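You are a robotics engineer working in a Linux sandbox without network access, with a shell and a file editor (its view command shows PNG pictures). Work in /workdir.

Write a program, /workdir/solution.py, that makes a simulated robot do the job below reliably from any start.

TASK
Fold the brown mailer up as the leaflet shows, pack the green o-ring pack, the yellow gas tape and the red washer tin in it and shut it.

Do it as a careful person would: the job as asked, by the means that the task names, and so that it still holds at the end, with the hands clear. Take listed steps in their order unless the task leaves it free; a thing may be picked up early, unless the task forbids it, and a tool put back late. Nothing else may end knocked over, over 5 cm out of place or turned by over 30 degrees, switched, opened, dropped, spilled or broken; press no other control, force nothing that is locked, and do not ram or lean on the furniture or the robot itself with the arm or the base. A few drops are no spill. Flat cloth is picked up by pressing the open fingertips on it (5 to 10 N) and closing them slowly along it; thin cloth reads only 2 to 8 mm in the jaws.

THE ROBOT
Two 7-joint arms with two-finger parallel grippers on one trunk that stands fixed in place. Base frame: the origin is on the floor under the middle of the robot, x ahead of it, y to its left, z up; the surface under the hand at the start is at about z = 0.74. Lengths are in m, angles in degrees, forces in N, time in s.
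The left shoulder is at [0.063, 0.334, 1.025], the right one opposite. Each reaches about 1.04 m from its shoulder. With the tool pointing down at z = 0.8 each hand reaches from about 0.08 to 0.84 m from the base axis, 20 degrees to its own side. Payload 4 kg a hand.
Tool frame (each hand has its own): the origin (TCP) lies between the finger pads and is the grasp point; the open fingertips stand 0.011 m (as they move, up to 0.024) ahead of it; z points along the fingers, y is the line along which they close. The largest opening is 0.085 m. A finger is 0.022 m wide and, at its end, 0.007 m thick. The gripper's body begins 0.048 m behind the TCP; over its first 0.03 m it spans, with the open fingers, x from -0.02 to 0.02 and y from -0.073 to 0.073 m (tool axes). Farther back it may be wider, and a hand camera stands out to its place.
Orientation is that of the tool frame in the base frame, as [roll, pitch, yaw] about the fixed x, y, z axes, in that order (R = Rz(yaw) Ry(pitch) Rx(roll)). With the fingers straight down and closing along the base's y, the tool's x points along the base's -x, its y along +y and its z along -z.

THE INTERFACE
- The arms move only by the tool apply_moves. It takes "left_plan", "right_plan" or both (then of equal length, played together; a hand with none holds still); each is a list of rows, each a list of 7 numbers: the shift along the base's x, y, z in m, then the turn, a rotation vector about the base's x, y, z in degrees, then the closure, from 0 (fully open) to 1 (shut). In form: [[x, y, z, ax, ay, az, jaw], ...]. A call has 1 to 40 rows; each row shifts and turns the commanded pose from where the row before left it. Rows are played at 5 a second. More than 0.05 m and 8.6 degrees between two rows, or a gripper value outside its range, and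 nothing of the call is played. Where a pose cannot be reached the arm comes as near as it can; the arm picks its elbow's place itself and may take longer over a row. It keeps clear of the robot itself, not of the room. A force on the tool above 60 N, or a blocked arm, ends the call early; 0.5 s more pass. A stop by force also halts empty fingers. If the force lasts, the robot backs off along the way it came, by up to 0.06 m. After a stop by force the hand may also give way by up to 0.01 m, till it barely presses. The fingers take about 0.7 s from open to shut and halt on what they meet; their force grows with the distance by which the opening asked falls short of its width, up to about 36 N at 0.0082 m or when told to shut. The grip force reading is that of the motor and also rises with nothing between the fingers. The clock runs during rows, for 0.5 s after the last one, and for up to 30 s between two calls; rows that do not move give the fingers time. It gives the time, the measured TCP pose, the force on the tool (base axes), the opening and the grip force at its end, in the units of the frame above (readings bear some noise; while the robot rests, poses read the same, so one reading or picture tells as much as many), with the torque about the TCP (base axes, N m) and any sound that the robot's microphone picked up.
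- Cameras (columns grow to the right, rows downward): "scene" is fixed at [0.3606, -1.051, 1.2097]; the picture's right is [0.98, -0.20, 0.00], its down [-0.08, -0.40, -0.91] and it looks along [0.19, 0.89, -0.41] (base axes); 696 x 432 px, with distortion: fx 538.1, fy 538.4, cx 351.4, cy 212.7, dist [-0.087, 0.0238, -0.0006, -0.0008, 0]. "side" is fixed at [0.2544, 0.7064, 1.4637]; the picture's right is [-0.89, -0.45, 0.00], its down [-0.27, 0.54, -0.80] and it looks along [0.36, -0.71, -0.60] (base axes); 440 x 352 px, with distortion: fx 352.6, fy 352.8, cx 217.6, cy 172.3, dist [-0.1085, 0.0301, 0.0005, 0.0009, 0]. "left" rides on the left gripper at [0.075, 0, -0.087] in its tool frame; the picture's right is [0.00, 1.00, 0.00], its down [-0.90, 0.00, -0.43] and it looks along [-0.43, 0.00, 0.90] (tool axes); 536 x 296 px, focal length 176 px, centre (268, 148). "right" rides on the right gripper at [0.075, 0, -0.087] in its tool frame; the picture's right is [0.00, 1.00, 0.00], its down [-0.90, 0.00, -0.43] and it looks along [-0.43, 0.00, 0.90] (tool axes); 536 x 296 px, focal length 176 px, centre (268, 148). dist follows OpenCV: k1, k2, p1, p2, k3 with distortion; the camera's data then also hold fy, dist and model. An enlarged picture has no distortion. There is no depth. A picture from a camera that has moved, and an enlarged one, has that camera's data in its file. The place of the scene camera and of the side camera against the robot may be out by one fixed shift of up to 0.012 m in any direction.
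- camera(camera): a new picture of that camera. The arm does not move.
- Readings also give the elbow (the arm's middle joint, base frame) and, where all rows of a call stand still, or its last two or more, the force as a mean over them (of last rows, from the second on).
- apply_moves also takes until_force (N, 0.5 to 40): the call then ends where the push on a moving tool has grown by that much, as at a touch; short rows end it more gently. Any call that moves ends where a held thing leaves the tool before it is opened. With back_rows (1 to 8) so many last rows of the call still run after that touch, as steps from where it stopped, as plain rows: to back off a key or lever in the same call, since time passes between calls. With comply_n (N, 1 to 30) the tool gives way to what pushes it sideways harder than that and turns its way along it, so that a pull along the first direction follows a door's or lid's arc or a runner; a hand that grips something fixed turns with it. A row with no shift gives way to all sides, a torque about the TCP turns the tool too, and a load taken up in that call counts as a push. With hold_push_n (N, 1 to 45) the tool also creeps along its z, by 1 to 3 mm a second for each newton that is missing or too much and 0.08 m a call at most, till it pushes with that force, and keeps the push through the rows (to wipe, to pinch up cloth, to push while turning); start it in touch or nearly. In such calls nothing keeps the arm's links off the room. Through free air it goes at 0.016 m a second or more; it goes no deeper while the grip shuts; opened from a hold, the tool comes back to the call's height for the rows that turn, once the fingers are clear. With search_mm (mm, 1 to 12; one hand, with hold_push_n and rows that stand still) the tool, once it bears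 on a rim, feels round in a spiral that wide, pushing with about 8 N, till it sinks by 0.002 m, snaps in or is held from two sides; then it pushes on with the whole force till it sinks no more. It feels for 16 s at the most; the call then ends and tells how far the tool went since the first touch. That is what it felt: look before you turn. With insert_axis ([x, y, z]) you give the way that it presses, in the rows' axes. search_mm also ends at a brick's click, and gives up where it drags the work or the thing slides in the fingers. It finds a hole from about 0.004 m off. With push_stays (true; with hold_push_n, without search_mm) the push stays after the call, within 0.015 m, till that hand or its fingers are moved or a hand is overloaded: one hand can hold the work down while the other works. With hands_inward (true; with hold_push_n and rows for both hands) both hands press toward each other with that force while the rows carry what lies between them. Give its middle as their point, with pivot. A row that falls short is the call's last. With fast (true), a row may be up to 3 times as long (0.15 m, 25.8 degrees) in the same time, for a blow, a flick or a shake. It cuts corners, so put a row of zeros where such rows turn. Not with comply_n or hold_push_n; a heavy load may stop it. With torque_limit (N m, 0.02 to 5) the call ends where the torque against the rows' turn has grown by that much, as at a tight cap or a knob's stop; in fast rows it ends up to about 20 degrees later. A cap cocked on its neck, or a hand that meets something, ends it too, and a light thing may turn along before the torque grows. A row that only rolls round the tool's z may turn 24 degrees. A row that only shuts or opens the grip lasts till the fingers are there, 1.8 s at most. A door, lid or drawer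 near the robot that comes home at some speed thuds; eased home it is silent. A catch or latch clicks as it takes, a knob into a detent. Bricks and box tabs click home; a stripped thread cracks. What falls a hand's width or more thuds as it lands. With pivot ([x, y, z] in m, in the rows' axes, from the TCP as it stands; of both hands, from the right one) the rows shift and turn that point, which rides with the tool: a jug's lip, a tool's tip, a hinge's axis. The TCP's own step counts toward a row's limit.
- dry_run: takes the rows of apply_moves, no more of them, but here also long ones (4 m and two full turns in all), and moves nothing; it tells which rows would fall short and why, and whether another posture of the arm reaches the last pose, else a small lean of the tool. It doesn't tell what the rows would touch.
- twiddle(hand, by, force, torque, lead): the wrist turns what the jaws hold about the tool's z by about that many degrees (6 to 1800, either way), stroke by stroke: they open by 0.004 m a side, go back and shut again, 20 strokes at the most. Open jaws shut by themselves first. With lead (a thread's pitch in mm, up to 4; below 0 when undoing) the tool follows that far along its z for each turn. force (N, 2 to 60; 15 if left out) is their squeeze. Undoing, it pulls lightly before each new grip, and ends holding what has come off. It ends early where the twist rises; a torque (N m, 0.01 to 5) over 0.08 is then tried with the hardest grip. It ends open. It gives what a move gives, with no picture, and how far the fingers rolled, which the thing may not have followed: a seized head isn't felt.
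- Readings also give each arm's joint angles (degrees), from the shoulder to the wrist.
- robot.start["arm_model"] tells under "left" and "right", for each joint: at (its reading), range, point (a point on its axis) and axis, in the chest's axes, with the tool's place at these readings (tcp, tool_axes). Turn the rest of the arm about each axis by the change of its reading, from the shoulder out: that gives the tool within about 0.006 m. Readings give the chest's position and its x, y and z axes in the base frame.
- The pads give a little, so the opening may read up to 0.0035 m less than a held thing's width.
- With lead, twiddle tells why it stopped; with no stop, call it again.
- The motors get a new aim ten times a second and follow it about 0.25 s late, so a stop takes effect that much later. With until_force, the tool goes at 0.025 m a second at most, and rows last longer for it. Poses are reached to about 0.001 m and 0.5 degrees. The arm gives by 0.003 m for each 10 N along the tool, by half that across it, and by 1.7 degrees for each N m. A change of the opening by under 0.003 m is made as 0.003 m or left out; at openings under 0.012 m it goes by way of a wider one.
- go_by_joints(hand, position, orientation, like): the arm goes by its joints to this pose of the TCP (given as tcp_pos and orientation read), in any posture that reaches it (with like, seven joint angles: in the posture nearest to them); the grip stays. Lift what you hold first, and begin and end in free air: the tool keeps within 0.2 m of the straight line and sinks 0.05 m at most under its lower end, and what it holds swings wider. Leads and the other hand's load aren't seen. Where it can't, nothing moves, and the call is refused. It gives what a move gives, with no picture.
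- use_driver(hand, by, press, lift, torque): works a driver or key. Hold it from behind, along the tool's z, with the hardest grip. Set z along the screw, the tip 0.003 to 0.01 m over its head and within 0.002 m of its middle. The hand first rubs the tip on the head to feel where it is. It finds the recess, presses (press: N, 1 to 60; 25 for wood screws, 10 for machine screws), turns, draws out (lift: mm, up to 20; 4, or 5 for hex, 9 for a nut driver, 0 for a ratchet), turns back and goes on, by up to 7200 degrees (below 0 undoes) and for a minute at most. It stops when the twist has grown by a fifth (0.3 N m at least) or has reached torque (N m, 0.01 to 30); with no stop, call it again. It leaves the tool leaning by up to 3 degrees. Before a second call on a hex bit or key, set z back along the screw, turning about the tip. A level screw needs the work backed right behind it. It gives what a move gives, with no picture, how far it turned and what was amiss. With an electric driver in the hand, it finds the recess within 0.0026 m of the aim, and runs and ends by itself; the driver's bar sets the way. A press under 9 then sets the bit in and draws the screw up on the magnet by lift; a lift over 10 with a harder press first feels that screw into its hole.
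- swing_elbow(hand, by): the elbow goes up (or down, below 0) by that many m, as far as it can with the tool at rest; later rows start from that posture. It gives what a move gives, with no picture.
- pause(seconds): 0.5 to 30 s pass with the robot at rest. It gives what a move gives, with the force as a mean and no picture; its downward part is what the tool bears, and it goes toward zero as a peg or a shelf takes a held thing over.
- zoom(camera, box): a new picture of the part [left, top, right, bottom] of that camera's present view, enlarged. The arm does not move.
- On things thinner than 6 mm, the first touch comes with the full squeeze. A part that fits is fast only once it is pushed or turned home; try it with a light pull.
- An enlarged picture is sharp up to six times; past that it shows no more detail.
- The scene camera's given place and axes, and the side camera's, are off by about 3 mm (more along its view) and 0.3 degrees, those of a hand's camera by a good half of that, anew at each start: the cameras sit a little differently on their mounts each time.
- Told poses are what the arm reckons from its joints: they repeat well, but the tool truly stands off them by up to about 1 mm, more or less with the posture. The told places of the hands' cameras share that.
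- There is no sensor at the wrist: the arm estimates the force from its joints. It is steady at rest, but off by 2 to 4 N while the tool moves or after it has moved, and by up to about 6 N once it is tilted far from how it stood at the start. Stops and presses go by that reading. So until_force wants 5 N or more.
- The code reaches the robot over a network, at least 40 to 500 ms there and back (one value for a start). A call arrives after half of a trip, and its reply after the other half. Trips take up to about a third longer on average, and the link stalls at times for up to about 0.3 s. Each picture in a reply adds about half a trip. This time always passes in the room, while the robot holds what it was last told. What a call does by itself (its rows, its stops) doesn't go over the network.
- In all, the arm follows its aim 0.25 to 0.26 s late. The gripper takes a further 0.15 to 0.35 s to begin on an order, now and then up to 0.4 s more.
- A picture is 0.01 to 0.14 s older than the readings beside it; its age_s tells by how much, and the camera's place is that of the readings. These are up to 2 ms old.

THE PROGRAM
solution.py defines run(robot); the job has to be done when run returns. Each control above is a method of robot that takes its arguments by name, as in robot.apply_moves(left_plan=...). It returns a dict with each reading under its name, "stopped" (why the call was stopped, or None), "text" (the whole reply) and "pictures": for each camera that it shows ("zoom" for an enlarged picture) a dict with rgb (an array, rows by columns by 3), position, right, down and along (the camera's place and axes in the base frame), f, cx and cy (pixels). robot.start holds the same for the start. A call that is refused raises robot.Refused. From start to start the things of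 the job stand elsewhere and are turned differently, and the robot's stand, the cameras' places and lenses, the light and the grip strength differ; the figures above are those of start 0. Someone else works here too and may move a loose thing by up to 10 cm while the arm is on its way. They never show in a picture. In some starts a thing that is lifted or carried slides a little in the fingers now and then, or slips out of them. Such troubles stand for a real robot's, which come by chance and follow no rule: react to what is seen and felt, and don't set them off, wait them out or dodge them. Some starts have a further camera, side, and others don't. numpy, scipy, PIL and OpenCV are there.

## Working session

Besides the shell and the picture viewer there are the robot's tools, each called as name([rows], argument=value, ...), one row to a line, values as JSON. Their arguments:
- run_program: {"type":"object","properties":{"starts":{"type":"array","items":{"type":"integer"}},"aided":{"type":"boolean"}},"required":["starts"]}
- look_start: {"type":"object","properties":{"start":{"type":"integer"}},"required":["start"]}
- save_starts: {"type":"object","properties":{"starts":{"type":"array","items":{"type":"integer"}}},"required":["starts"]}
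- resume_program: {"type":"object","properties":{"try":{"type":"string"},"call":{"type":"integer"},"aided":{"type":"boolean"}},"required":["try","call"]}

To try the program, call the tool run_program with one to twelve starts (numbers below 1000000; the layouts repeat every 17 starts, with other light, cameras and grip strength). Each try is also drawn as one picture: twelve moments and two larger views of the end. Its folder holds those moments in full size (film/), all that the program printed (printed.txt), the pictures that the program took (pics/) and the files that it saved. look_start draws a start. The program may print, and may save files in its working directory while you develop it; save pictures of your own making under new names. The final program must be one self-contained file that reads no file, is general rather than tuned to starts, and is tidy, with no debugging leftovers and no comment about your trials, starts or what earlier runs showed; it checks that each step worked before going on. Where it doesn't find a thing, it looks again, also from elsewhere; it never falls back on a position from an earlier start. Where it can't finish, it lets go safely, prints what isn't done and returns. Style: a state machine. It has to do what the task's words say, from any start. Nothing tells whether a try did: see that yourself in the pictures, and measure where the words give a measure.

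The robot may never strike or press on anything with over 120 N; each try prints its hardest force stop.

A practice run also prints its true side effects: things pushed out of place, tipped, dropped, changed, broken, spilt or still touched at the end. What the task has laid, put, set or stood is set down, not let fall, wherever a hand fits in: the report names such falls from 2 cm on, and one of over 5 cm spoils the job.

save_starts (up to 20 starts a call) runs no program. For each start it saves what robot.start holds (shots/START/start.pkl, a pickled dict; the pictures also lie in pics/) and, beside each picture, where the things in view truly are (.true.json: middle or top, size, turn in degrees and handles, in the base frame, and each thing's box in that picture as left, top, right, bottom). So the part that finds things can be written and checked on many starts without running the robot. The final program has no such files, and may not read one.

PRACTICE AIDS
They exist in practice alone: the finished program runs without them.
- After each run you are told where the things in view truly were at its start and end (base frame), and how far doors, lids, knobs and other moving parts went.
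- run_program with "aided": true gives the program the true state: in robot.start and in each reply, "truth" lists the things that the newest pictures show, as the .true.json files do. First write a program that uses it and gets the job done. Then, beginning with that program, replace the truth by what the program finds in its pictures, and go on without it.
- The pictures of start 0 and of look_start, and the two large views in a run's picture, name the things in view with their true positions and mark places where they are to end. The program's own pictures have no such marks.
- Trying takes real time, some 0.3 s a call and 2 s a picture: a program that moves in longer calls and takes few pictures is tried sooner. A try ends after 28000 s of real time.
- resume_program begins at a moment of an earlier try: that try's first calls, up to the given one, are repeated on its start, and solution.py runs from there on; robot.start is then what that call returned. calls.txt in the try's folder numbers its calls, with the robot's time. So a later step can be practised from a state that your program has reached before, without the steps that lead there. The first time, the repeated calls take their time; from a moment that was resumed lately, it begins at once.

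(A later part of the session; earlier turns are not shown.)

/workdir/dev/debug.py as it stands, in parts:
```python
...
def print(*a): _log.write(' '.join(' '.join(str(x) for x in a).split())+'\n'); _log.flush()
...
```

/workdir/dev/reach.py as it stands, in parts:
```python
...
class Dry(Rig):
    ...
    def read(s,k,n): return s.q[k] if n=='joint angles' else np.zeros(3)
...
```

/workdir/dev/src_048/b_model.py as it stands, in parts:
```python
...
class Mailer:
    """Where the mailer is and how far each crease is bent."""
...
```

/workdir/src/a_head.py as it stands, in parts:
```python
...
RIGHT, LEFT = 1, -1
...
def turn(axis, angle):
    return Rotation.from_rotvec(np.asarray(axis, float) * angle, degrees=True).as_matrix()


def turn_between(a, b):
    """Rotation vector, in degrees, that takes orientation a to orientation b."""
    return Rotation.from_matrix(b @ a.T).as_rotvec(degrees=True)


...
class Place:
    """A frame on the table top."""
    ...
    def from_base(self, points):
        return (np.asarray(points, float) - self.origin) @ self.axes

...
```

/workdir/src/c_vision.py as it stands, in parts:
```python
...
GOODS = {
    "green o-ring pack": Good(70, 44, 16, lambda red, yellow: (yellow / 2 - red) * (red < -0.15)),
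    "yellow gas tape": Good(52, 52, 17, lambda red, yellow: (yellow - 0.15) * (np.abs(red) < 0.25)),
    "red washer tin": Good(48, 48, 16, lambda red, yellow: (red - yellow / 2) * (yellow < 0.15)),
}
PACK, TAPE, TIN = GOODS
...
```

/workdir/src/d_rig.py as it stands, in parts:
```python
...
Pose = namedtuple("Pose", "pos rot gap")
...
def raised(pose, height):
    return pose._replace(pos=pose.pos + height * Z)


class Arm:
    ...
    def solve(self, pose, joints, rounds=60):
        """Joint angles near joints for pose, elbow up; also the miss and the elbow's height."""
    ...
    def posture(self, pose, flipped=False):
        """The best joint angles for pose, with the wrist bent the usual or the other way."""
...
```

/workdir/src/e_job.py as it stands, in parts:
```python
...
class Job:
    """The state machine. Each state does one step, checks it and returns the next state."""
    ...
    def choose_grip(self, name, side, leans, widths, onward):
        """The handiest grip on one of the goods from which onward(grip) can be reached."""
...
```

```bash
cd /workdir; for s in 2 8 11 4; do echo "== $s"; awk '/raise_walls -> fold_ears/{p=1} /fold_ears -> straighten/{if(p){print;exit}} p' runs/051_start$s/log.txt | grep -v 'v[0-9]' | cut -c1-220 | grep -v 'left the tool' | head -60; done
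```

```text
== 2
#141 raise_walls -> fold_ears t=378 at=[9. 0. 2.] err=[-0.3 -2.7 0.3]
#144 look 0.84 at=[8. 0. 2.] err=[-0.9 -3. 0.1]
#146 hold L lag=[0. 0. 0.] F=[-6 -7 26] g=85.6 err=[-1. -3. 0.]
#150 behind R lag=[-0.1 0.3 0. ] F=[ 0 -1 0] g=0.0 err=[-1.8 -2.8 0.2]
#151 swept R lag=[14.6 12.3 0.7] F=[18 12 2] g=0.0 err=[-0. -5.2 2.9] rfe=122
#153 behind R lag=[-0.3 -0.3 1. ] F=[ 0 -1 1] g=0.0 err=[-0. -5.2 2.9] rfe=66
#154 swept R lag=[-0.3 0.4 0.8] F=[ 0 -3 2] g=0.0 err=[-0.6 -5. 2.9] bw=78 rbe=170 rw=-3
#165 look 0.81 at=[ 8. 5. -1.] err=[-0.3 -0.1 0.2] fw=89/? bw=78/? rfe=63/66 rbe=85/92!
#165 fold_ears -> fold_ears t=464 at=[ 8. 5. -1.] err=[-0.3 -0.1 0.2]
#168 look 0.81 at=[ 8. 4. -1.] err=[-1.1 -0.8 0.3]
#170 hold L lag=[0. 0. 0.] F=[-5 -8 25] g=85.6
#174 behind R lag=[ 0.5 -0.1 0.8] F=[0 0 1] g=0.0
#175 swept R lag=[0.5 0. 0.2] F=[0 1 1] g=0.0 err=[-1.2 -2.2 1.7] fw=81 rfe=162
#186 look 0.80 at=[ 8. 6. -2.] err=[-1. 0.1 0.1] fw=80/? rfe=85/86
#186 fold_ears -> fold_ears t=538 at=[ 8. 6. -2.] err=[-1. 0.1 0.1]
#189 look 0.80 at=[ 9. 5. -2.] err=[-0.4 -1. -0.2] rfe=82/86! rbe=88/91
#191 hold R lag=[0. 0. 0.] F=[ 5 -5 25] g=85.6
#195 behind L lag=[-2.4 -1. 1.4] F=[-9 -6 4] g=0.0 fw=91 lfe=-33
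#196 swept L lag=[-0.2 0.5 -0.1] F=[-1 -3 1] g=0.0 fw=80 lfe=165
#198 behind L lag=[ 0.1 0.6 -0.6] F=[-2 -2 0] g=0.0 bw=81 lfe=90 lbe=-23
#199 swept L lag=[ 0.1 -0.3 -0.5] F=[-4 -5 -1] g=0.0 bw=77 lbe=169
#210 look 0.81 at=[ 8. 4. -0.] err=[-1. 0.1 0.3] fw=80/? bw=76/? lfe=93/90 lbe=96/92!
#210 fold_ears -> fold_ears t=625 at=[ 8. 4. -0.] err=[-1. 0.1 0.3]
#210 fold_ears -> straighten_walls t=625 at=[ 8. 4. -0.] err=[-1. 0.1 0.3]
== 8
#147 raise_walls -> fold_ears t=384 at=[ 6. -10. -1.] err=[-1.3 0.1 0.1]
#150 look 0.77 at=[ 5. -13. -1.] err=[-1.7 -3.1 0.1]
#152 hold L lag=[0. 0. 0.] F=[-5 -4 24] g=85.5 err=[-1.6 -2.8 0.2]
#156 behind R lag=[-0.1 0.5 1. ] F=[ 0 0 -2] g=0.0 err=[-1.6 -2.8 0.1]
#157 swept R lag=[14.9 11.9 1. ] F=[16 12 1] g=0.0 err=[-0.9 -5.7 2.9] rfe=122
#159 behind R lag=[-0.4 0.5 0.7] F=[0 0 0] g=0.0 err=[-0.9 -5.7 2.9] rfe=65
#160 swept R lag=[ 0.3 0.4 -0.4] F=[ 0 -1 0] g=0.0 err=[-1.6 -5.1 2.7] bw=76 rbe=169
#171 look 0.77 at=[ 6. -8. -4.] err=[-1.2 0.3 0.1] fw=88/? bw=76/? rfe=65/65 rbe=91/90
#171 fold_ears -> fold_ears t=466 at=[ 6. -8. -4.] err=[-1.2 0.3 0.1]
#174 look 0.76 at=[ 5. -10. -4.] err=[-1.8 -2.8 -0.2] rfe=69/65!
#176 hold L lag=[0. 0. 0.] F=[-8 -6 26] g=85.5 err=[-1.9 -2.5 -0.1]
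#180 behind R lag=[0.5 0.9 0.4] F=[-2 -1 0] g=0.0 err=[-1.9 -2.4 -0.2]
#181 swept R lag=[0.1 0.9 0.1] F=[-2 1 -1] g=0.0 err=[-2.2 -4.7 1.5] fw=78 rfe=161
#192 look 0.77 at=[ 6. -5. -5.] err=[-0.9 0.8 0.2] fw=78/? rfe=88/85
#192 fold_ears -> fold_ears t=536 at=[ 6. -5. -5.] err=[-0.9 0.8 0.2]
#195 look 0.77 at=[ 6. -9. -5.] err=[-1.8 -3.2 -0.1] rfe=89/85!
#197 hold L lag=[0. 0. 0.] F=[-4 0 12] g=85.5 err=[-1.7 -3.1 -0.1]
#198 squared L lag=[0. 0. 0.] F=[ 2 0 12] g=86.4 err=[0. 5. 7.1]
#204 look 0.76 at=[ 8. -3. -5.] err=[-0.6 1.6 0.2]
#207 look 0.76 at=[ 7. -8. -5.] err=[-1.5 -2.9 -0. ] rfe=89/85
#209 hold L lag=[0. 0. 0.] F=[-2 0 12] g=85.5 err=[-1.8 -2.8 -0.1]
#210 squared L lag=[0. 0. 0.] F=[ 4 -2 12] g=86.4 err=[-0.6 5. 7. ]
#216 look 0.77 at=[ 7. -4. -5.] err=[-1.2 0.5 0.2] rfe=89/85
#219 look 0.76 at=[ 7. -8. -5.] err=[-2.1 -4. 0.1] rfe=90/85!
#221 hold L lag=[0. 0. 0.] F=[-3 -1 12] g=85.5 err=[-2.1 -3.9 0.1]
#222 squared L lag=[0. 0. 0.] F=[ 2 0 11] g=86.1 err=[-0.8 4. 6.9]
#228 look 0.77 at=[ 8. -3. -5.] err=[-1.1 1. 0.1]
#231 look 0.84 at=[ 8. -0. -5.] err=[-0.5 3.9 0.3]
#233 hold R lag=[0. 0. 0.] F=[ 6 -8 25] g=85.5 err=[-0.6 3.8 0. ]
#237 behind L lag=[-1.8 -0.6 0.1] F=[-7 -4 -1] g=0.0 err=[-1.2 3.7 0.1] fw=82 lfe=-26
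#238 swept L lag=[0.8 0.6 0.7] F=[ 0 1 -3] g=0.0 err=[-1.4 3.9 0. ] fw=79 lfe=169
#240 behind L lag=[-3.1 2. 1.6] F=[-6 2 -1] g=0.0 err=[-1.2 4.2 0.1] bw=80 lfe=88
#241 swept L lag=[ 0.1 -0.1 -0.5] F=[-2 -4 0] g=0.0 err=[-1.2 3.8 0.2] bw=76 lbe=162
#252 look 0.79 at=[ 9. -4. -5.] err=[-1. 0.4 0.3] fw=80/? bw=76/? lfe=87/88 lbe=86/?
#252 fold_ears -> fold_ears t=680 at=[ 9. -4. -5.] err=[-1. 0.4 0.3]
#252 fold_ears -> straighten_walls t=680 at=[ 9. -4. -5.] err=[-1. 0.4 0.3]
== 11
#225 raise_walls -> fold_ears t=586 at=[10. -3. 1.] err=[-0.2 -3.4 0.1]
#228 look 0.80 at=[10. -4. 1.] err=[ 0.2 -4.2 -0.4]
#230 hold L lag=[0. 0. 0.] F=[-7 -6 25] g=85.9 err=[ 0.2 -3.9 -0.3]
#234 behind R lag=[0.2 0.6 1. ] F=[-1 2 2] g=0.0 err=[ 0.2 -3.7 -0.3]
#235 swept R lag=[15.7 12.9 1.3] F=[17 15 4] g=0.0 err=[ 0.4 -5.7 1.7] rfe=121
#237 behind R lag=[ 0.6 -0.1 -0.2] F=[-2 2 2] g=0.0 err=[ 0.3 -5.7 2. ] rfe=64
#238 swept R lag=[ 0. -0.5 0.3] F=[-1 1 3] g=0.0 err=[ 0.3 -5.7 2. ] bw=79 rbe=168 rw=-2
#249 look 0.80 at=[ 9. 2. -1.] err=[-0.9 -0.5 0.1] fw=90/? bw=78/? rfe=65/64 rbe=87/87
#249 fold_ears -> fold_ears t=667 at=[ 9. 2. -1.] err=[-0.9 -0.5 0.1]
#252 look 0.78 at=[10. -0. -2.] err=[-0.4 -2. -0.5]
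#254 hold L lag=[0. 0. 0.] F=[-6 -6 24] g=85.5 err=[-0.3 -2. -0.4]
#258 behind R lag=[-0.1 0.1 -0.6] F=[-1 3 1] g=0.0 err=[-0.4 -2. -0.5]
#259 swept R lag=[14.8 11.2 0.2] F=[17 14 4] g=0.0 err=[ 0.6 -4.1 2.2] rfe=125
#270 look 0.80 at=[ 9. 4. -4.] err=[-0.2 0.2 0.2] fw=90/? rfe=69/70
#270 fold_ears -> fold_ears t=736 at=[ 9. 4. -4.] err=[-0.2 0.2 0.2]
#273 look 0.84 at=[ 9. 6. -4.] err=[-0.3 1.6 0.4]
#275 hold R lag=[0. 0. 0.] F=[ 6 -6 25] g=85.9
#279 behind L lag=[0.6 0.3 0.3] F=[0 2 1] g=0.0 fw=92 lfe=-27
#280 swept L lag=[-13.8 12.1 1.1] F=[-16 16 2] g=0.0 err=[ 0.8 3.8 -3.1] lfe=125
#282 behind L lag=[0.6 0.3 0.6] F=[ 2 2 -1] g=0.0 err=[ 0.8 3.8 -3.1] fw=90 lfe=67 lbe=-25
#283 swept L lag=[0.3 0.1 1.3] F=[0 0 1] g=0.0 err=[ 0.7 3.9 -3. ] bw=75 lbe=172
#294 look 0.80 at=[ 7. 1. -1.] err=[-0.6 -1.2 0.1] fw=92/? bw=74/? lfe=67/67 lbe=89/89
#294 fold_ears -> fold_ears t=817 at=[ 7. 1. -1.] err=[-0.6 -1.2 0.1]
#297 look 0.84 at=[ 8. 2. -0.] err=[-0.5 0.1 0.3]
#299 hold R lag=[0. 0. 0.] F=[ 7 -6 26] g=85.5
#303 behind L lag=[ 0.4 -0.7 0.4] F=[3 2 2] g=0.0
#304 swept L lag=[-0.2 -0.2 0.2] F=[2 2 0] g=0.0 err=[-0.3 1.5 -2. ] fw=83 lfe=162
#315 look 0.81 at=[7. 0. 2.] err=[-0.7 0. 0.1] fw=84/? lfe=87/85
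#315 fold_ears -> fold_ears t=887 at=[7. 0. 2.] err=[-0.7 0. 0.1]
#315 fold_ears -> straighten_walls t=887 at=[7. 0. 2.] err=[-0.7 0. 0.1]
== 4
#159 raise_walls -> fold_ears t=379 at=[15. -0. 0.] err=[3. 2.8 0.1]
#162 look 0.85 at=[15. -0. 0.] err=[2.7 2.8 0.2]
#164 hold L lag=[0. 0. 0.] F=[-5 -8 25] g=85.8 err=[2.7 3. 0.2]
#168 behind R lag=[0.2 1.6 0.2] F=[ 1 -2 2] g=0.0 err=[1.7 3.1 0.2]
#169 swept R lag=[ 0.6 0.2 -0.9] F=[ 1 0 -1] g=0.0 err=[1.7 3.1 0.2] fw=81 rfe=165
#171 behind R lag=[-0.3 0.7 -1. ] F=[ 1 -1 -1] g=0.0 err=[1.7 3.5 0.2] rfe=88
#172 swept R lag=[-0.2 1.1 -0.3] F=[ 2 -5 -1] g=0.0 err=[1.7 3.6 0.2] bw=75 rbe=171
#183 look 0.79 at=[15. -1. 0.] err=[1.6 2.5 0.2] fw=80/? bw=76/? rfe=89/88 rbe=89/88
#183 fold_ears -> fold_ears t=461 at=[15. -1. 0.] err=[1.6 2.5 0.2]
#186 look 0.81 at=[11. -1. -0.] err=[-1.6 3.1 -0. ] rbe=85/88
#188 hold R lag=[0. 0. 0.] F=[ 5 -8 25] g=85.8 err=[-1.6 2.3 -0. ]
#192 behind L lag=[-0. -0.1 -0.5] F=[ 0 -2 -1] g=0.0 err=[-1.6 2.2 -0. ]
#193 swept L lag=[-1. 0.2 0.1] F=[-1 0 -1] g=0.0 err=[-1.8 2.2 -0.1] fw=78 lfe=169
#195 behind L lag=[-5. 2.5 1.2] F=[-6 1 1] g=0.0 err=[-1.6 2.9 -0. ] lfe=87 lbe=-21
#196 swept L lag=[-0. -0.3 0. ] F=[-1 -2 1] g=0.0 err=[-1.6 2.9 -0. ] lbe=162
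#207 look 0.79 at=[15. -2. 0.] err=[1.8 1.5 0.5] fw=75/? bw=76/? rbe=84/88 lfe=89/87 lbe=87/?
#207 fold_ears -> fold_ears t=543 at=[15. -2. 0.] err=[1.8 1.5 0.5]
#207 fold_ears -> straighten_walls t=543 at=[15. -2. 0.] err=[1.8 1.5 0.5]
```

```bash
cd /workdir; for s in 11 4 9; do echo "== $s"; awk '/straighten_walls -> roll/{p=1} /roll_sides -> (pack|recover)/{if(p){print;exit}} p' runs/051_start$s/log.txt | cut -c1-150 | grep -v 'left the tool' | grep -v 'eased' | sed 's/lag=\[[^]]*\] //' | head -70; done
```

```text
== 11
#342 straighten_walls -> roll_sides t=965 at=[ 6. -3. 0.] err=[-0.4 -0.9 0.1]
#346 look 0.81 at=[ 6. -6. 0.] err=[-1.2 -4.4 0.1] rbe=90/87
#348 hold L F=[-7 -8 30] g=0.0 err=[-1.2 -4.3 0.1] fw=87
#352 preload 0.5 R F=[4 2 2] g=85.1 err=[-1.2 -4.1 0.1]
#353 lifted R F=[2 2 2] g=85.1 fw=83 rfe=71 ro=28 rt=46 ri=13
#359 look 0.78 at=[ 6. -6. 0.] err=[-0.4 -4.2 0.2] fw=95/82! rfe=74/70! rbe=91/87 ro=9/? ri=18/? lbe=84/89!
#363 raised R F=[3 5 4] g=85.1 fw=76 rfe=93 ro=90 rt=44 ri=9
#365 over R F=[2 1 3] g=0.0 rfe=97 rbe=90 rt=63 ri=12
#367 level R F=[1 0 4] g=46.7 err=[-2.2 -0.2 0.1] rfe=92 ri=61
#368 down R F=[0 0 2] g=39.9 err=[-2.2 -0.2 0.1] rfe=89 rt=58 ri=88
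#369 low R F=[-4 3 1] g=15.2 err=[-2.2 -0.2 0.1] ro=90 rt=52 ri=122
#371 palm 4 R F=[-9 2 27] g=14.4 err=[-2.2 0. 0.1] rt=55 ri=119
#372 shut R F=[-6 3 31] g=9.1 err=[-2.2 0. 0.1] rt=60
#374 palm 1 R F=[-1 -3 31] g=15.2 rt=68 ri=108
#375 shut R F=[-6 2 35] g=9.1 rt=72
#377 apply_moves ['heard: click, click']
#377 palm -1 R F=[-3 2 36] g=15.2 rt=82 ri=98
#378 shut R F=[-12 6 37] g=9.5 fw=86 rt=90 ri=91
#380 palm -3 R F=[-1 -1 39] g=15.2 err=[-1.2 3. 1.4] rt=93 ri=88
#381 apply_moves ['stopped in row 1 (right hand): the force on the tool passed its limit at 67 N (the readings are from after the stop); the commanded
Setback in roll_sides: stopped in row 1 (right hand): the force on the tool passed its limit at 67 N (the readings are from after the stop); the comma
#381 roll_sides -> recover t=1079 at=[ 6. -3. 0.] err=[-0.4 4.4 0.4]
== 4
#234 straighten_walls -> roll_sides t=620 at=[15. -4. -0.] err=[1.5 0.9 0.1]
#238 look 0.86 at=[16. -3. -0.] err=[1.9 1.9 0.1] lfe=84/87 lbe=75/83!
#240 hold L F=[-7 -9 31] g=0.0 err=[1.9 2. 0.1]
#244 preload 1.0 R F=[10 -1 3] g=85.8 err=[1.9 2.3 0.1]
#245 lifted R F=[4 1 1] g=85.1 ro=41 rt=25 ri=12
#250 look 0.84 at=[16. -2. -0.] err=[ 1.4 4. -0. ] ro=17/? ri=0/? lbe=76/83!
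#254 raised R F=[ 6 -2 4] g=85.1 rfe=90 ro=90 rt=41
#256 over R F=[ 1 -1 1] g=0.0 rbe=90 rt=64
#258 level R F=[1 0 1] g=47.4 rt=99 ri=23
#259 down R F=[0 0 4] g=39.7 ri=47
#260 low R F=[-4 -1 6] g=17.3 rt=74 ri=98
#261 palm 4 R F=[-3 -3 22] g=17.6
#262 shut R F=[-4 -2 24] g=12.2 rt=70 ri=108
#264 apply_moves ['heard: click, click']
#264 palm 1 R F=[-5 0 23] g=15.4 rt=90 ri=89
#265 shut R F=[-3 2 27] g=9.3
#267 palm -1 R F=[-4 -3 29] g=15.4 rt=92 ri=87
#268 shut R F=[-7 0 28] g=9.3
#281 look 0.81 at=[16. -8. -1.] err=[0.2 0.4 0.4] rfe=101/90! rbe=83/90! ro=91/90 rt=84/92! ri=96/88!
#281 roll_sides -> roll_sides t=770 at=[16. -8. -1.] err=[0.2 0.4 0.4]
#285 look 0.82 at=[14. -7. -1.] err=[-2. 0.9 0. ]
#287 hold R F=[ 2 -7 30] g=0.0
#291 preload 0.5 L F=[-6 0 1] g=85.1
#292 lifted L F=[ 0 0 -1] g=85.1
#298 look 0.83 at=[14. -7. -1.] err=[-1.1 1.3 -0.4] lo=-2/? li=7/?
#302 preload 0.4 L F=[-8 -1 2] g=85.8 lt=6
#303 lifted L F=[-1 -1 0] g=85.1 lt=25 li=11
#309 look 0.83 at=[14. -7. -1.] err=[-0.7 1.4 -0.1] lo=13/? li=13/?
#313 raised L F=[-5 -1 1] g=85.1 err=[-2. -0.4 0. ] lt=42
#315 over L F=[-2 1 0] g=0.0 lfe=90 lbe=90 lo=90 lt=65
#317 level L F=[-1 1 2] g=46.7 lo=89 lt=98 li=23
#318 down L F=[0 1 2] g=38.1 li=47
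#319 low L F=[ 1 -4 6] g=16.6 lt=74 li=99
#320 palm 4 L F=[ 1 -4 18] g=17.6
#321 shut L F=[ 5 -1 19] g=11.2 lt=70 li=109
#323 apply_moves ['heard: click, click']
#323 palm 1 L F=[-1 -5 20] g=14.7 lt=89 li=91
#324 shut L F=[ 0 -5 20] g=9.6
#326 palm -1 L F=[-2 -5 23] g=15.4 lt=91
#327 shut L F=[-2 -1 29] g=9.3
#340 look 0.82 at=[16. -6. -2.] err=[ 0.5 1. -1.2] lfe=82/90! lo=89/90 lt=78/91! li=102/88!
#340 roll_sides -> roll_sides t=947 at=[16. -6. -2.] err=[ 0.5 1. -1.2]
#340 roll_sides -> pack t=947 at=[16. -6. -2.] err=[ 0.5 1. -1.2]
== 9
#197 straighten_walls -> roll_sides t=574 at=[18. -4. -0.] err=[ 0.8 -1.6 0.1]
#201 look 0.80 at=[18. -0. -0.] err=[ 1.1 1.5 -0.1]
#203 hold L F=[-7 -6 30] g=0.0
#207 preload 0.8 R F=[11 -1 0] g=85.5 err=[0.9 2.2 0.1]
#208 lifted R F=[ 2 -1 -2] g=85.2 rt=47 ri=14
#214 look 0.79 at=[18. -1. -0.] err=[ 0.4 2. -0.1] ro=10/? ri=13/? lfe=79/83!
#218 raised R F=[2 1 0] g=85.2 fw=87 rfe=90 ro=90 rt=43 ri=9
#220 over R F=[1 0 0] g=0.0 rbe=90 rt=62 ri=12
#222 level R F=[-1 3 2] g=47.7 rt=98 ri=23
#223 down R F=[-1 0 1] g=37.2 ri=48
#224 low R F=[-3 1 2] g=18.3 rt=76 ri=94
#225 palm 4 R F=[-2 -3 16] g=18.9
#226 shut R F=[-1 -3 17] g=9.3 rt=73 ri=108
#228 apply_moves ['heard: click, click']
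#228 palm 1 R F=[ 0 -1 19] g=15.3 rt=89 ri=90
#229 shut R F=[ 1 0 23] g=9.3
#231 palm -1 R F=[ 0 -4 23] g=15.3 rt=91
#232 shut R F=[-2 2 31] g=9.3
#245 look 0.79 at=[18. -3. -1.] err=[0.5 1.2 0. ] rfe=93/90 ro=87/90 rt=78/91! ri=103/88!
#245 roll_sides -> roll_sides t=724 at=[18. -3. -1.] err=[0.5 1.2 0. ]
#249 look 0.83 at=[18. -9. -1.] err=[ 0.3 -4.4 0.2]
#251 hold R F=[ 6 -9 30] g=0.0 err=[ 0.1 -4.7 0. ]
#255 preload 0.7 L F=[-13 1 4] g=85.5 err=[ 0. -4.7 0.1]
#256 lifted L F=[-1 2 1] g=85.2
#262 look 0.80 at=[19. -8. -1.] err=[-0.3 -3.8 0.4] lo=3/? li=-1/?
#266 preload 0.6 L F=[-9 1 6] g=85.5 lt=6
#267 lifted L F=[-2 2 3] g=85.2 lt=24 li=12
#273 look 0.82 at=[19. -7. -1.] err=[-0. -3.1 0.3] lo=17/? li=3/?
#277 raised L F=[-3 2 4] g=85.2 lt=40
#279 over L F=[0 2 3] g=0.0 lfe=90 lo=90 lt=64
#281 level L F=[1 2 5] g=46.8 lo=88 lt=98 li=23
#282 down L F=[0 1 4] g=36.9 li=49
#283 low L F=[4 0 4] g=19.2 lt=78 li=92
#284 palm 4 L F=[ 2 -2 22] g=19.5
#285 shut L F=[-2 -2 22] g=9.3 li=103
#286 apply_moves ['heard: click, click']
#287 palm 1 L F=[ 2 -4 25] g=15.6 lt=90 li=90
#288 shut L F=[ 1 -1 27] g=9.6
#301 look 0.81 at=[20. -3. -0.] err=[-0.1 -0.5 0.3] lo=92/90 lt=95/90! li=85/89!
#301 roll_sides -> roll_sides t=887 at=[20. -3. -0.] err=[-0.1 -0.5 0.3]
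#301 roll_sides -> pack t=887 at=[20. -3. -0.] err=[-0.1 -0.5 0.3]
```

```bash
cd /workdir; for d in runs/050_* runs/051_*; do echo "== $d"; grep -E 'preload|lifted' $d/log.txt | cut -c1-150 | awk 'NR>4' | sed 's/  */ /g' | paste - - | cut -c1-230; done
```

```text
== runs/050_start0
#262 preload 0.3 R lag=[2.1 0.6 0.5] F=[ 3 -1 4] g=85.0 err=[-0.5 -3.9 0.4]	#263 lifted R lag=[0.3 0.3 0.6] F=[ 3 -2 1] g=85.0 rt=44 ri=15
#315 preload 1.2 L lag=[-8.6 3.1 -0.4] F=[-12 2 3] g=85.4 err=[-0. -4. -0.1]	#316 lifted L lag=[ 0.6 0.5 -0.6] F=[-2 2 1] g=85.0
#327 preload 1.4 L lag=[-4.9 2.2 0.3] F=[-8 4 2] g=85.0 lt=5	#328 lifted L lag=[-0.1 0.1 -1.1] F=[-1 2 2] g=85.0 lt=20 li=10
== runs/050_start2
== runs/050_start3
#267 preload 1.2 R lag=[ 1.8 0.5 -0.2] F=[4 0 0] g=85.1 err=[-1.3 -3.7 0.5]	#268 lifted R lag=[ 1.5 -0.1 -0.3] F=[3 0 2] g=85.1 rt=45 ri=14
#313 preload 0.3 L lag=[-6.6 1.2 -0.2] F=[-9 0 1] g=85.5 err=[ 2.3 -1.5 0.3]	#314 lifted L lag=[-0.3 -0.3 0.3] F=[ 0 0 -2] g=85.1 err=[2.5 0.4 0.3]
#324 preload 0.6 L lag=[-5. 0.8 -0.4] F=[-8 1 -2] g=85.1 err=[2.1 0.3 0.2] lt=3	#325 lifted L lag=[-0.3 0.2 -0.4] F=[-1 1 -3] g=85.1 err=[2.1 0.5 0.2]
#335 preload 0.6 L lag=[-4.7 0.4 -0.1] F=[-8 1 -1] g=85.1 err=[2.1 0.2 0.1] lt=5	#336 lifted L lag=[-0.5 -0.4 0.4] F=[-2 0 -1] g=85.1 lt=21 li=10
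== runs/050_start5
#234 preload 0.3 R lag=[ 5.2 -0. -0.1] F=[8 2 0] g=85.2	#235 lifted R lag=[ 0.8 -0.4 0.2] F=[ 3 2 -2] g=85.2 rt=40 ri=14
#278 preload 0.5 L lag=[-2.1 -0.3 0. ] F=[-2 3 3] g=85.2 err=[ 0.2 3.7 -0.2]	#279 lifted L lag=[ 0.4 -0.6 -0.6] F=[2 3 2] g=85.2
#289 preload 0.9 L lag=[-4.7 0.1 -0.4] F=[-7 2 1] g=85.6 lt=3	#290 lifted L lag=[ 0.6 -0.1 0.1] F=[1 2 1] g=85.2 lt=16 li=10
== runs/050_start6
#321 preload 0.5 R lag=[ 7. -0.5 -0.5] F=[11 -1 1] g=85.7	#322 lifted R lag=[ 0.5 -0.6 -0.3] F=[ 3 -1 -2] g=85.3 rt=46 ri=14
#366 preload 0.7 L lag=[-4.4 0.8 -0.4] F=[-7 -2 -2] g=85.3	#367 lifted L lag=[ 0.1 0.8 -0.2] F=[-2 -1 -4] g=85.3
#377 preload 0.7 L lag=[-4.9 1.2 -0.1] F=[-7 0 -2] g=85.3 lt=5 li=-2	#378 lifted L lag=[-0.7 1.1 -0.5] F=[-2 -2 -2] g=85.3 lt=22 li=11
== runs/050_start7
#258 preload 0.7 R lag=[3.7 0.2 0.2] F=[ 8 -1 3] g=85.1 err=[ 2.6 -2.5 -0.3]	#259 lifted R lag=[-0.3 -0.2 0.3] F=[3 1 1] g=85.1 err=[ 2. -1.4 -0.4] rt=46 ri=15
#303 preload 1.3 L lag=[-5.2 0.2 -0.5] F=[-8 1 4] g=85.8	#304 lifted L lag=[-0.4 0.7 -0.2] F=[1 0 1] g=85.1
#314 preload 1.3 L lag=[-4.1 -1. -0.4] F=[-5 0 2] g=85.8 lt=7	#315 lifted L lag=[ 0.1 -0.6 -0. ] F=[-2 1 2] g=85.1 lt=27 li=12
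== runs/051_start10
#251 preload 0.6 R lag=[ 2.8 0.4 -0.1] F=[6 0 2] g=85.1 err=[ 0.1 -2.7 0.4]	#252 lifted R lag=[-0. -0.3 -0. ] F=[4 1 0] g=85.1 ro=28 rt=47 ri=14
#299 preload 0.5 L lag=[-5. 1. 0.2] F=[-9 1 2] g=85.7	#300 lifted L lag=[ 0. 0.4 -1.2] F=[0 0 1] g=85.1
#309 preload 1.0 L lag=[-4.5 0.6 -0.2] F=[-7 1 0] g=85.1 lt=6	#310 lifted L lag=[-0.9 -1.1 0.3] F=[-2 0 0] g=85.1 lt=23 li=10
== runs/051_start11
#352 preload 0.5 R lag=[ 1.6 0.6 -0.1] F=[4 2 2] g=85.1 err=[-1.2 -4.1 0.1]	#353 lifted R lag=[ 0.6 -0.1 0.2] F=[2 2 2] g=85.1 fw=83 rfe=71 ro=28 rt=46 ri=13
== runs/051_start2
#247 preload 1.2 R lag=[ 3. 0.5 -0.1] F=[ 6 -1 3] g=85.6 err=[-1.2 -2.1 0.2]	#248 lifted R lag=[-0.1 -0.1 0.1] F=[ 3 -1 0] g=85.3 ro=40 rt=27 ri=13
#295 preload 0.6 L lag=[-10. 1.3 -0.4] F=[-16 -1 1] g=85.6 err=[-0.6 -5.1 -0. ]	#296 lifted L lag=[ 0.5 -0.1 -0. ] F=[-2 -1 -1] g=85.3
#306 preload 0.4 L lag=[-5. 0.5 -0.4] F=[-9 -2 2] g=85.6 lt=6	#307 lifted L lag=[ 0.1 -0.3 0.1] F=[-4 -1 -1] g=85.3 lt=24 li=11
== runs/051_start4
#244 preload 1.0 R lag=[ 7.8 -0.5 -0.4] F=[10 -1 3] g=85.8 err=[1.9 2.3 0.1]	#245 lifted R lag=[ 0.7 -0.5 0.3] F=[4 1 1] g=85.1 ro=41 rt=25 ri=12
#291 preload 0.5 L lag=[-4.5 0.7 -0.3] F=[-6 0 1] g=85.1	#292 lifted L lag=[ 0.3 1. -0. ] F=[ 0 0 -1] g=85.1
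#302 preload 0.4 L lag=[-4.2 0.9 -0.5] F=[-8 -1 2] g=85.8 lt=6	#303 lifted L lag=[-0.4 0.4 -0. ] F=[-1 -1 0] g=85.1 lt=25 li=11
== runs/051_start8
#361 preload 0.6 R lag=[2.3 0.4 0. ] F=[ 6 -1 2] g=85.2 err=[-2.7 -2.8 0.2]	#362 lifted R lag=[-0.2 -0.3 0.1] F=[ 1 0 -1] g=85.2 err=[-2.7 -0.1 0.4] ro=28 rt=47 ri=14
#444 preload 1.0 L lag=[-1.8 0.5 -0.4] F=[-5 2 0] g=85.2 err=[-0.7 4.3 -0.2]	#445 lifted L lag=[ 0.1 0.4 -0.3] F=[-2 -1 -2] g=85.2
#455 preload 0.9 L lag=[-4.5 0.9 -0.2] F=[-7 2 0] g=85.2 lt=4	#456 lifted L lag=[-0.6 0.2 -0.1] F=[-1 0 -4] g=85.2 lt=24 li=12
== runs/051_start9
#207 preload 0.8 R lag=[ 7.2 0.9 -0.5] F=[11 -1 0] g=85.5 err=[0.9 2.2 0.1]	#208 lifted R lag=[ 0.7 1.1 -0.9] F=[ 2 -1 -2] g=85.2 rt=47 ri=14
#255 preload 0.7 L lag=[-9.8 0.2 -0.4] F=[-13 1 4] g=85.5 err=[ 0. -4.7 0.1]	#256 lifted L lag=[-0.3 -0. 0.2] F=[-1 2 1] g=85.2
#266 preload 0.6 L lag=[-4.7 0.3 -0.3] F=[-9 1 6] g=85.5 lt=6	#267 lifted L lag=[ 0.9 -0.1 -0.6] F=[-2 2 3] g=85.2 lt=24 li=12
```

```bash
cd /workdir; grep -h 'out of reach' runs/051_start*/log.txt | grep apply | cut -c1-260 | sort -u | head -8; grep -h 'short by' runs/051_start2/calls.txt | head -3 | cut -c1-600; cat dev/reach.py; sed -n '/roll_sides -> pack/,$p' runs/051_start10/log.txt | cut -c1-200 | head -30; ls runs/051_start10/c*.pkl | tail -7
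```

```text
#354 apply_moves ['right hand out of reach, approached as far as the arm can: row 9 (row 9: joint 4 at its end (1 is at the shoulder); short by 0.007 m and 0.0 degrees)']
#355 apply_moves ['right hand out of reach, approached as far as the arm can: row 1 (row 1: joint 4 at its end (1 is at the shoulder); short by 0.005 m and 0.0 degrees)']
#356 apply_moves ['right hand out of reach, approached as far as the arm can: row 1 (row 1: joint 4 at its end (1 is at the shoulder); short by 0.005 m and 0.0 degrees)']
#357 apply_moves ['right hand out of reach, approached as far as the arm can: row 1 (row 1: joint 4 at its end (1 is at the shoulder); short by 0.006 m and 0.0 degrees)']
#358 apply_moves ['right hand out of reach, approached as far as the arm can: row 1 (row 1: joint 4 at its end (1 is at the shoulder); short by 0.006 m and 0.0 degrees)']
#359 apply_moves ['right hand out of reach, approached as far as the arm can: row 1 (row 1: joint 4 at its end (1 is at the shoulder); short by 0.006 m and 0.0 degrees)']
#360 apply_moves ['right hand out of reach, approached as far as the arm can: row 1 (row 1: joint 4 at its end (1 is at the shoulder); short by 0.006 m and 0.0 degrees)']
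#413 apply_moves ['right hand out of reach, approached as far as the arm can: row 9 (row 9: joint 4 at its end (1 is at the shoulder); short by 0.007 m and 0.0 degrees)']
"""kinematic dry run of the states over places of the mailer"""
exec(open('/workdir/dev/lib.py').read())
import traceback,itertools
S=pickle.load(open('/workdir/shots/0/start.pkl','rb'))
class Dry(Rig):
    def __init__(s):
        chest=1000*np.array(S['chest position']); s.arms={k:Arm(S['arm_model'][HAND[k]],chest) for k in SIDES}
        s.aim=dict(PARK); s.q={k:s.arms[k].posture(PARK[k])[0] for k in SIDES}; s.clicks=0; s.bad={}
    def pose(s,k): return s.aim[k]
    def gap(s,k): return s.fake_gap
    def read(s,k,n): return s.q[k] if n=='joint angles' else np.zeros(3)
    def jump(s,k,pose,j): s.aim[k]=pose; s.q[k]=j
    def move_both(s,paths,**o):
        for k,rows in s.interpolate(paths,30,15).items():
            for p in rows:
                s.q[k],miss,_=s.arms[k].solve(p,s.q[k],12)
                if miss>2.5:
                    f=[x for x in traceback.extract_stack() if x.filename=='<string>' and x.name not in('move','move_both','grip')][-1]
                    a=s.arms[k]; j=np.minimum(s.q[k]-a.low,a.high-s.q[k]).argmin()+1
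                    key=(f.name,f.lineno-OFF,HAND[k][0],int(j)); s.bad[key]=max(s.bad.get(key,0),round(miss))
            s.aim[k]=rows[-1]
OFF=sum(len(open(f).read().split('\n'))-1 for f in sorted(glob.glob('/workdir/src/[a-d]_*.py')))
def run_one(name,place):
    j=Job.__new__(Job); j.rig=Dry(); j.unsure={}; j.tries=Counter(); j.fixed=[]; j.packed=[]; j.goods={}; j.note=lambda *a:None
    j.look=lambda sides=SIDES:j.park(*sides); j.square_up=lambda:None; j.rig.fake_gap=2.7
    j.mailer=Mailer(place); b=j.mailer.bends
    if name=='lift': j.lift_ears()
    if name=='raise':
        b['right back ear']=b['right front ear']=37; j.raise_walls(); j.raise_walls()
    if name=='fold': b['back wall']=b['front wall']=88; j.fold_ears(); j.fold_ears()
    if name=='straight': b['back wall']=b['front wall']=80; j.straighten_walls()
    if name=='roll':
        for side in SIDES:
            j.hold_floor(-side,(60,-13),0,0.0,30); j.pad_lift(side, BACK, 98, 240, -8, 58, 270); j.look([side]); j.roll_over(side,False); j.press_tabs(side,2); j.let_go_of_floor(-side); j.look()
    if name=='lid':
        b['back wall']=89; c=j.clamp_wing
        def cw(s): j.rig.fake_gap=7; c(s)
        j.clamp_wing=cw; j.shut_lid()
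    return j.rig.bad
if __name__=='__main__':
  for name in sys.argv[1:]:
    for d in [(0,0,0),(-10,25,6),(-10,-25,6),(-10,25,-6),(-10,-25,-6),(28,25,6),(28,-25,-6)]:
        print(name,d,run_one(name,HOME.moved(*d)),flush=True)
#350 roll_sides -> pack t=1097 at=[15. -2. 1.] err=[0.6 0.3 0.4]
#358 green o-ring pack 0.93
#360 green o-ring pack 0.93
#367 green o-ring pack 0.93
#369 green o-ring pack 0.92
#372 gripped R lag=[-0.1 -0.2 0.9] F=[-1 -1 3] g=69.9
#373 carried R lag=[ 0. 0. -0.1] F=[0 0 0] g=69.5
#374 carried R lag=[-0.4 0.5 0.5] F=[-1 0 -2] g=69.5
#375 carried R lag=[-0.2 0.1 -0.3] F=[-1 0 -1] g=69.5
#376 carried R lag=[0. 0. 0.] F=[-1 -1 1] g=69.5
#377 set down R lag=[0. 0.1 0. ] F=[-1 -1 0] g=76.8 true:gre[457. -42. 8.] yel[ 343. -165. 8.] red[-426. -97. 8.]
#378 pack -> pack t=1168 at=[15. -2. 1.] err=[0.6 0.3 0.4]
#393 green o-ring pack 0.93
#395 green o-ring pack 0.92
#398 gripped R lag=[0.2 0. 0.3] F=[-1 0 0] g=69.2
#399 carried R lag=[ 0.2 -0.1 -0.5] F=[ 0 0 -2] g=69.2
#400 carried R lag=[ 0.3 -0. -0.5] F=[ 0 -1 0] g=69.2
#401 carried R lag=[ 0. 0.1 -0.3] F=[ 0 0 -1] g=69.2
#402 carried R lag=[0.2 0.6 2.1] F=[0 0 4] g=69.2
#403 set down R lag=[0.3 0.6 2.1] F=[ 1 0 -1] g=77.5 true:gre[461. -41. 8.] yel[ 343. -165. 8.] red[-426. -97. 8.]
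#404 pack -> pack t=1247 at=[15. -2. 1.] err=[0.6 0.3 0.4]
#418 green o-ring pack 0.94
#420 green o-ring pack 0.92
#423 gripped R lag=[-0.1 -0.7 0.3] F=[0 0 1] g=69.2
#424 carried R lag=[-0.1 -0.8 -0.2] F=[ 0 1 -1] g=69.2
#425 carried R lag=[ 0.1 -0. 0.2] F=[ 0 0 -2] g=69.2
#426 carried R lag=[0.1 0.1 0.3] F=[ 0 0 -2] g=69.2
#427 carried R lag=[0. 0. 0.] F=[-1 0 1] g=69.2
#428 set down R lag=[-0.1 0.2 0. ] F=[-1 0 0] g=77.5 true:gre[465. -41. 8.] yel[ 343. -165. 8.] red[-426. -97. 8.]
#429 pack -> pack t=1323 at=[15. -2. 1.] err=[0.6 0.3 0.4]
runs/051_start10/c289.pkl
runs/051_start10/c350.pkl
runs/051_start10/c378.pkl
runs/051_start10/c404.pkl
runs/051_start10/c429.pkl
runs/051_start10/c454.pkl
runs/051_start10/c480.pkl
```

```bash
cd /workdir; cat > dev/g1.py <<'EOF'
"""which places and yaws of the goods can be packed straight away"""
src=open('/workdir/dev/reach.py').read().split("if __name__")[0]; exec(src)
j=Job.__new__(Job); j.rig=Dry(); j.mailer=Mailer(Place(545,-2,-89))
def test(name,place,verbose=False):
    j.goods={name:place}; side=RIGHT if place.y<0 else LEFT
    def onward(grip):
        berth = j.berth(name, grip)
        u, v, _ = j.mailer.place.from_base(berth.pos)
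        beside = [berth._replace(pos=berth.pos + j.mailer.place.axes @ (side * out - u, -30 - v, height))
                  for out, height in ((280, 28), (190, 28), (175, 100), (side * u, 100))]
        return [raised(grip, 30), *beside, raised(berth, 90), berth]
    if verbose:
        def reach(side,poses):
            arm=j.rig.arms[side]; joints,miss=arm.posture(poses[0]); print('first',joints,miss)
            for last, pose in zip(poses, poses[1:]):
                spin = turn_between(last.rot, pose.rot)
                for share in (0.25, 0.5, 0.75, 1):
                    between = Pose(last.pos + share * (pose.pos - last.pos), turn(spin, share) @ last.rot, 0)
                    joints, more, _ = arm.solve(between, joints, 20)
                print('  ',pose.pos,joints,round(more,1))
            return False
        j.reachable=reach
    return j.choose_grip(name,side,[0 if name==PACK else 20],[GOODS[name].length],onward)
if __name__=='__main__':
    a=j.rig.arms[RIGHT]; print(a.low,a.high)
    test(PACK,Place(505,-465,75),True)
EOF
python3 dev/g1.py
```

```text
[-173. -124. -173.    4. -173. -115. -173.] [173. 124. 173. 143. 173. 115. 173.]
first [   2.55   38.27   30.03  100.98  -24.86   47.48 -155.76] 2.678266169363267e-13
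   [ 505.  -465.   759.4] [  -1.77   45.06   23.41  103.26  -27.57   37.42 -153.7 ] 0.0
   [ 505.  -465.   789.4] [  -0.31   41.91   25.64  102.53  -25.87   41.48 -155.07] 0.0
   [ 519.89 -282.48  790.2 ] [  25.44   42.46   30.27  103.19  -30.17   42.62 -157.98] 0.0
   [ 518.32 -192.49  790.2 ] [  41.83   46.57   40.61  100.1   -39.16   48.46 -161.93] 0.0
   [ 518.06 -177.5   862.2 ] [  49.87   43.08   52.55   95.96  -38.43   60.74 -164.04] 0.0
   [515.    -2.52 862.2 ] [  69.39   63.63   78.19   78.61  -61.72   84.72 -173.  ] 4.9
   [522.   -2.4 852.2] [  68.44   64.94   77.91   77.79  -62.85   84.5  -173.  ] 3.8
   [522.   -2.4 762.2] [  66.26   68.23   66.3    81.34  -63.55   71.75 -172.87] 0.0
first [-16.32  35.94   1.13 100.2   -0.95  43.88   2.92] 3.2342761497470594e-13
   [ 505.  -465.   759.4] [-16.13  43.51   1.43 102.65  -1.76  33.87   3.63] 0.0
   [ 505.  -465.   789.4] [-15.9   40.12   1.77 101.88  -1.85  38.04   3.7 ] 0.0
   [ 519.89 -282.48  790.2 ] [  27.2    43.1    33.14  103.27  -32.81   43.59 -155.69] 0.0
   [ 518.32 -192.49  790.2 ] [  41.83   46.57   40.61  100.1   -39.17   48.46 -161.93] 0.0
   [ 518.06 -177.5   862.2 ] [  49.87   43.08   52.55   95.96  -38.43   60.74 -164.04] 0.0
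   [515.    -2.52 862.2 ] [  69.39   63.63   78.19   78.61  -61.72   84.72 -173.  ] 4.9
   [522.   -2.4 852.2] [  68.44   64.94   77.91   77.79  -62.85   84.5  -173.  ] 3.8
   [522.   -2.4 762.2] [  66.26   68.23   66.3    81.34  -63.55   71.75 -172.87] 0.0
```

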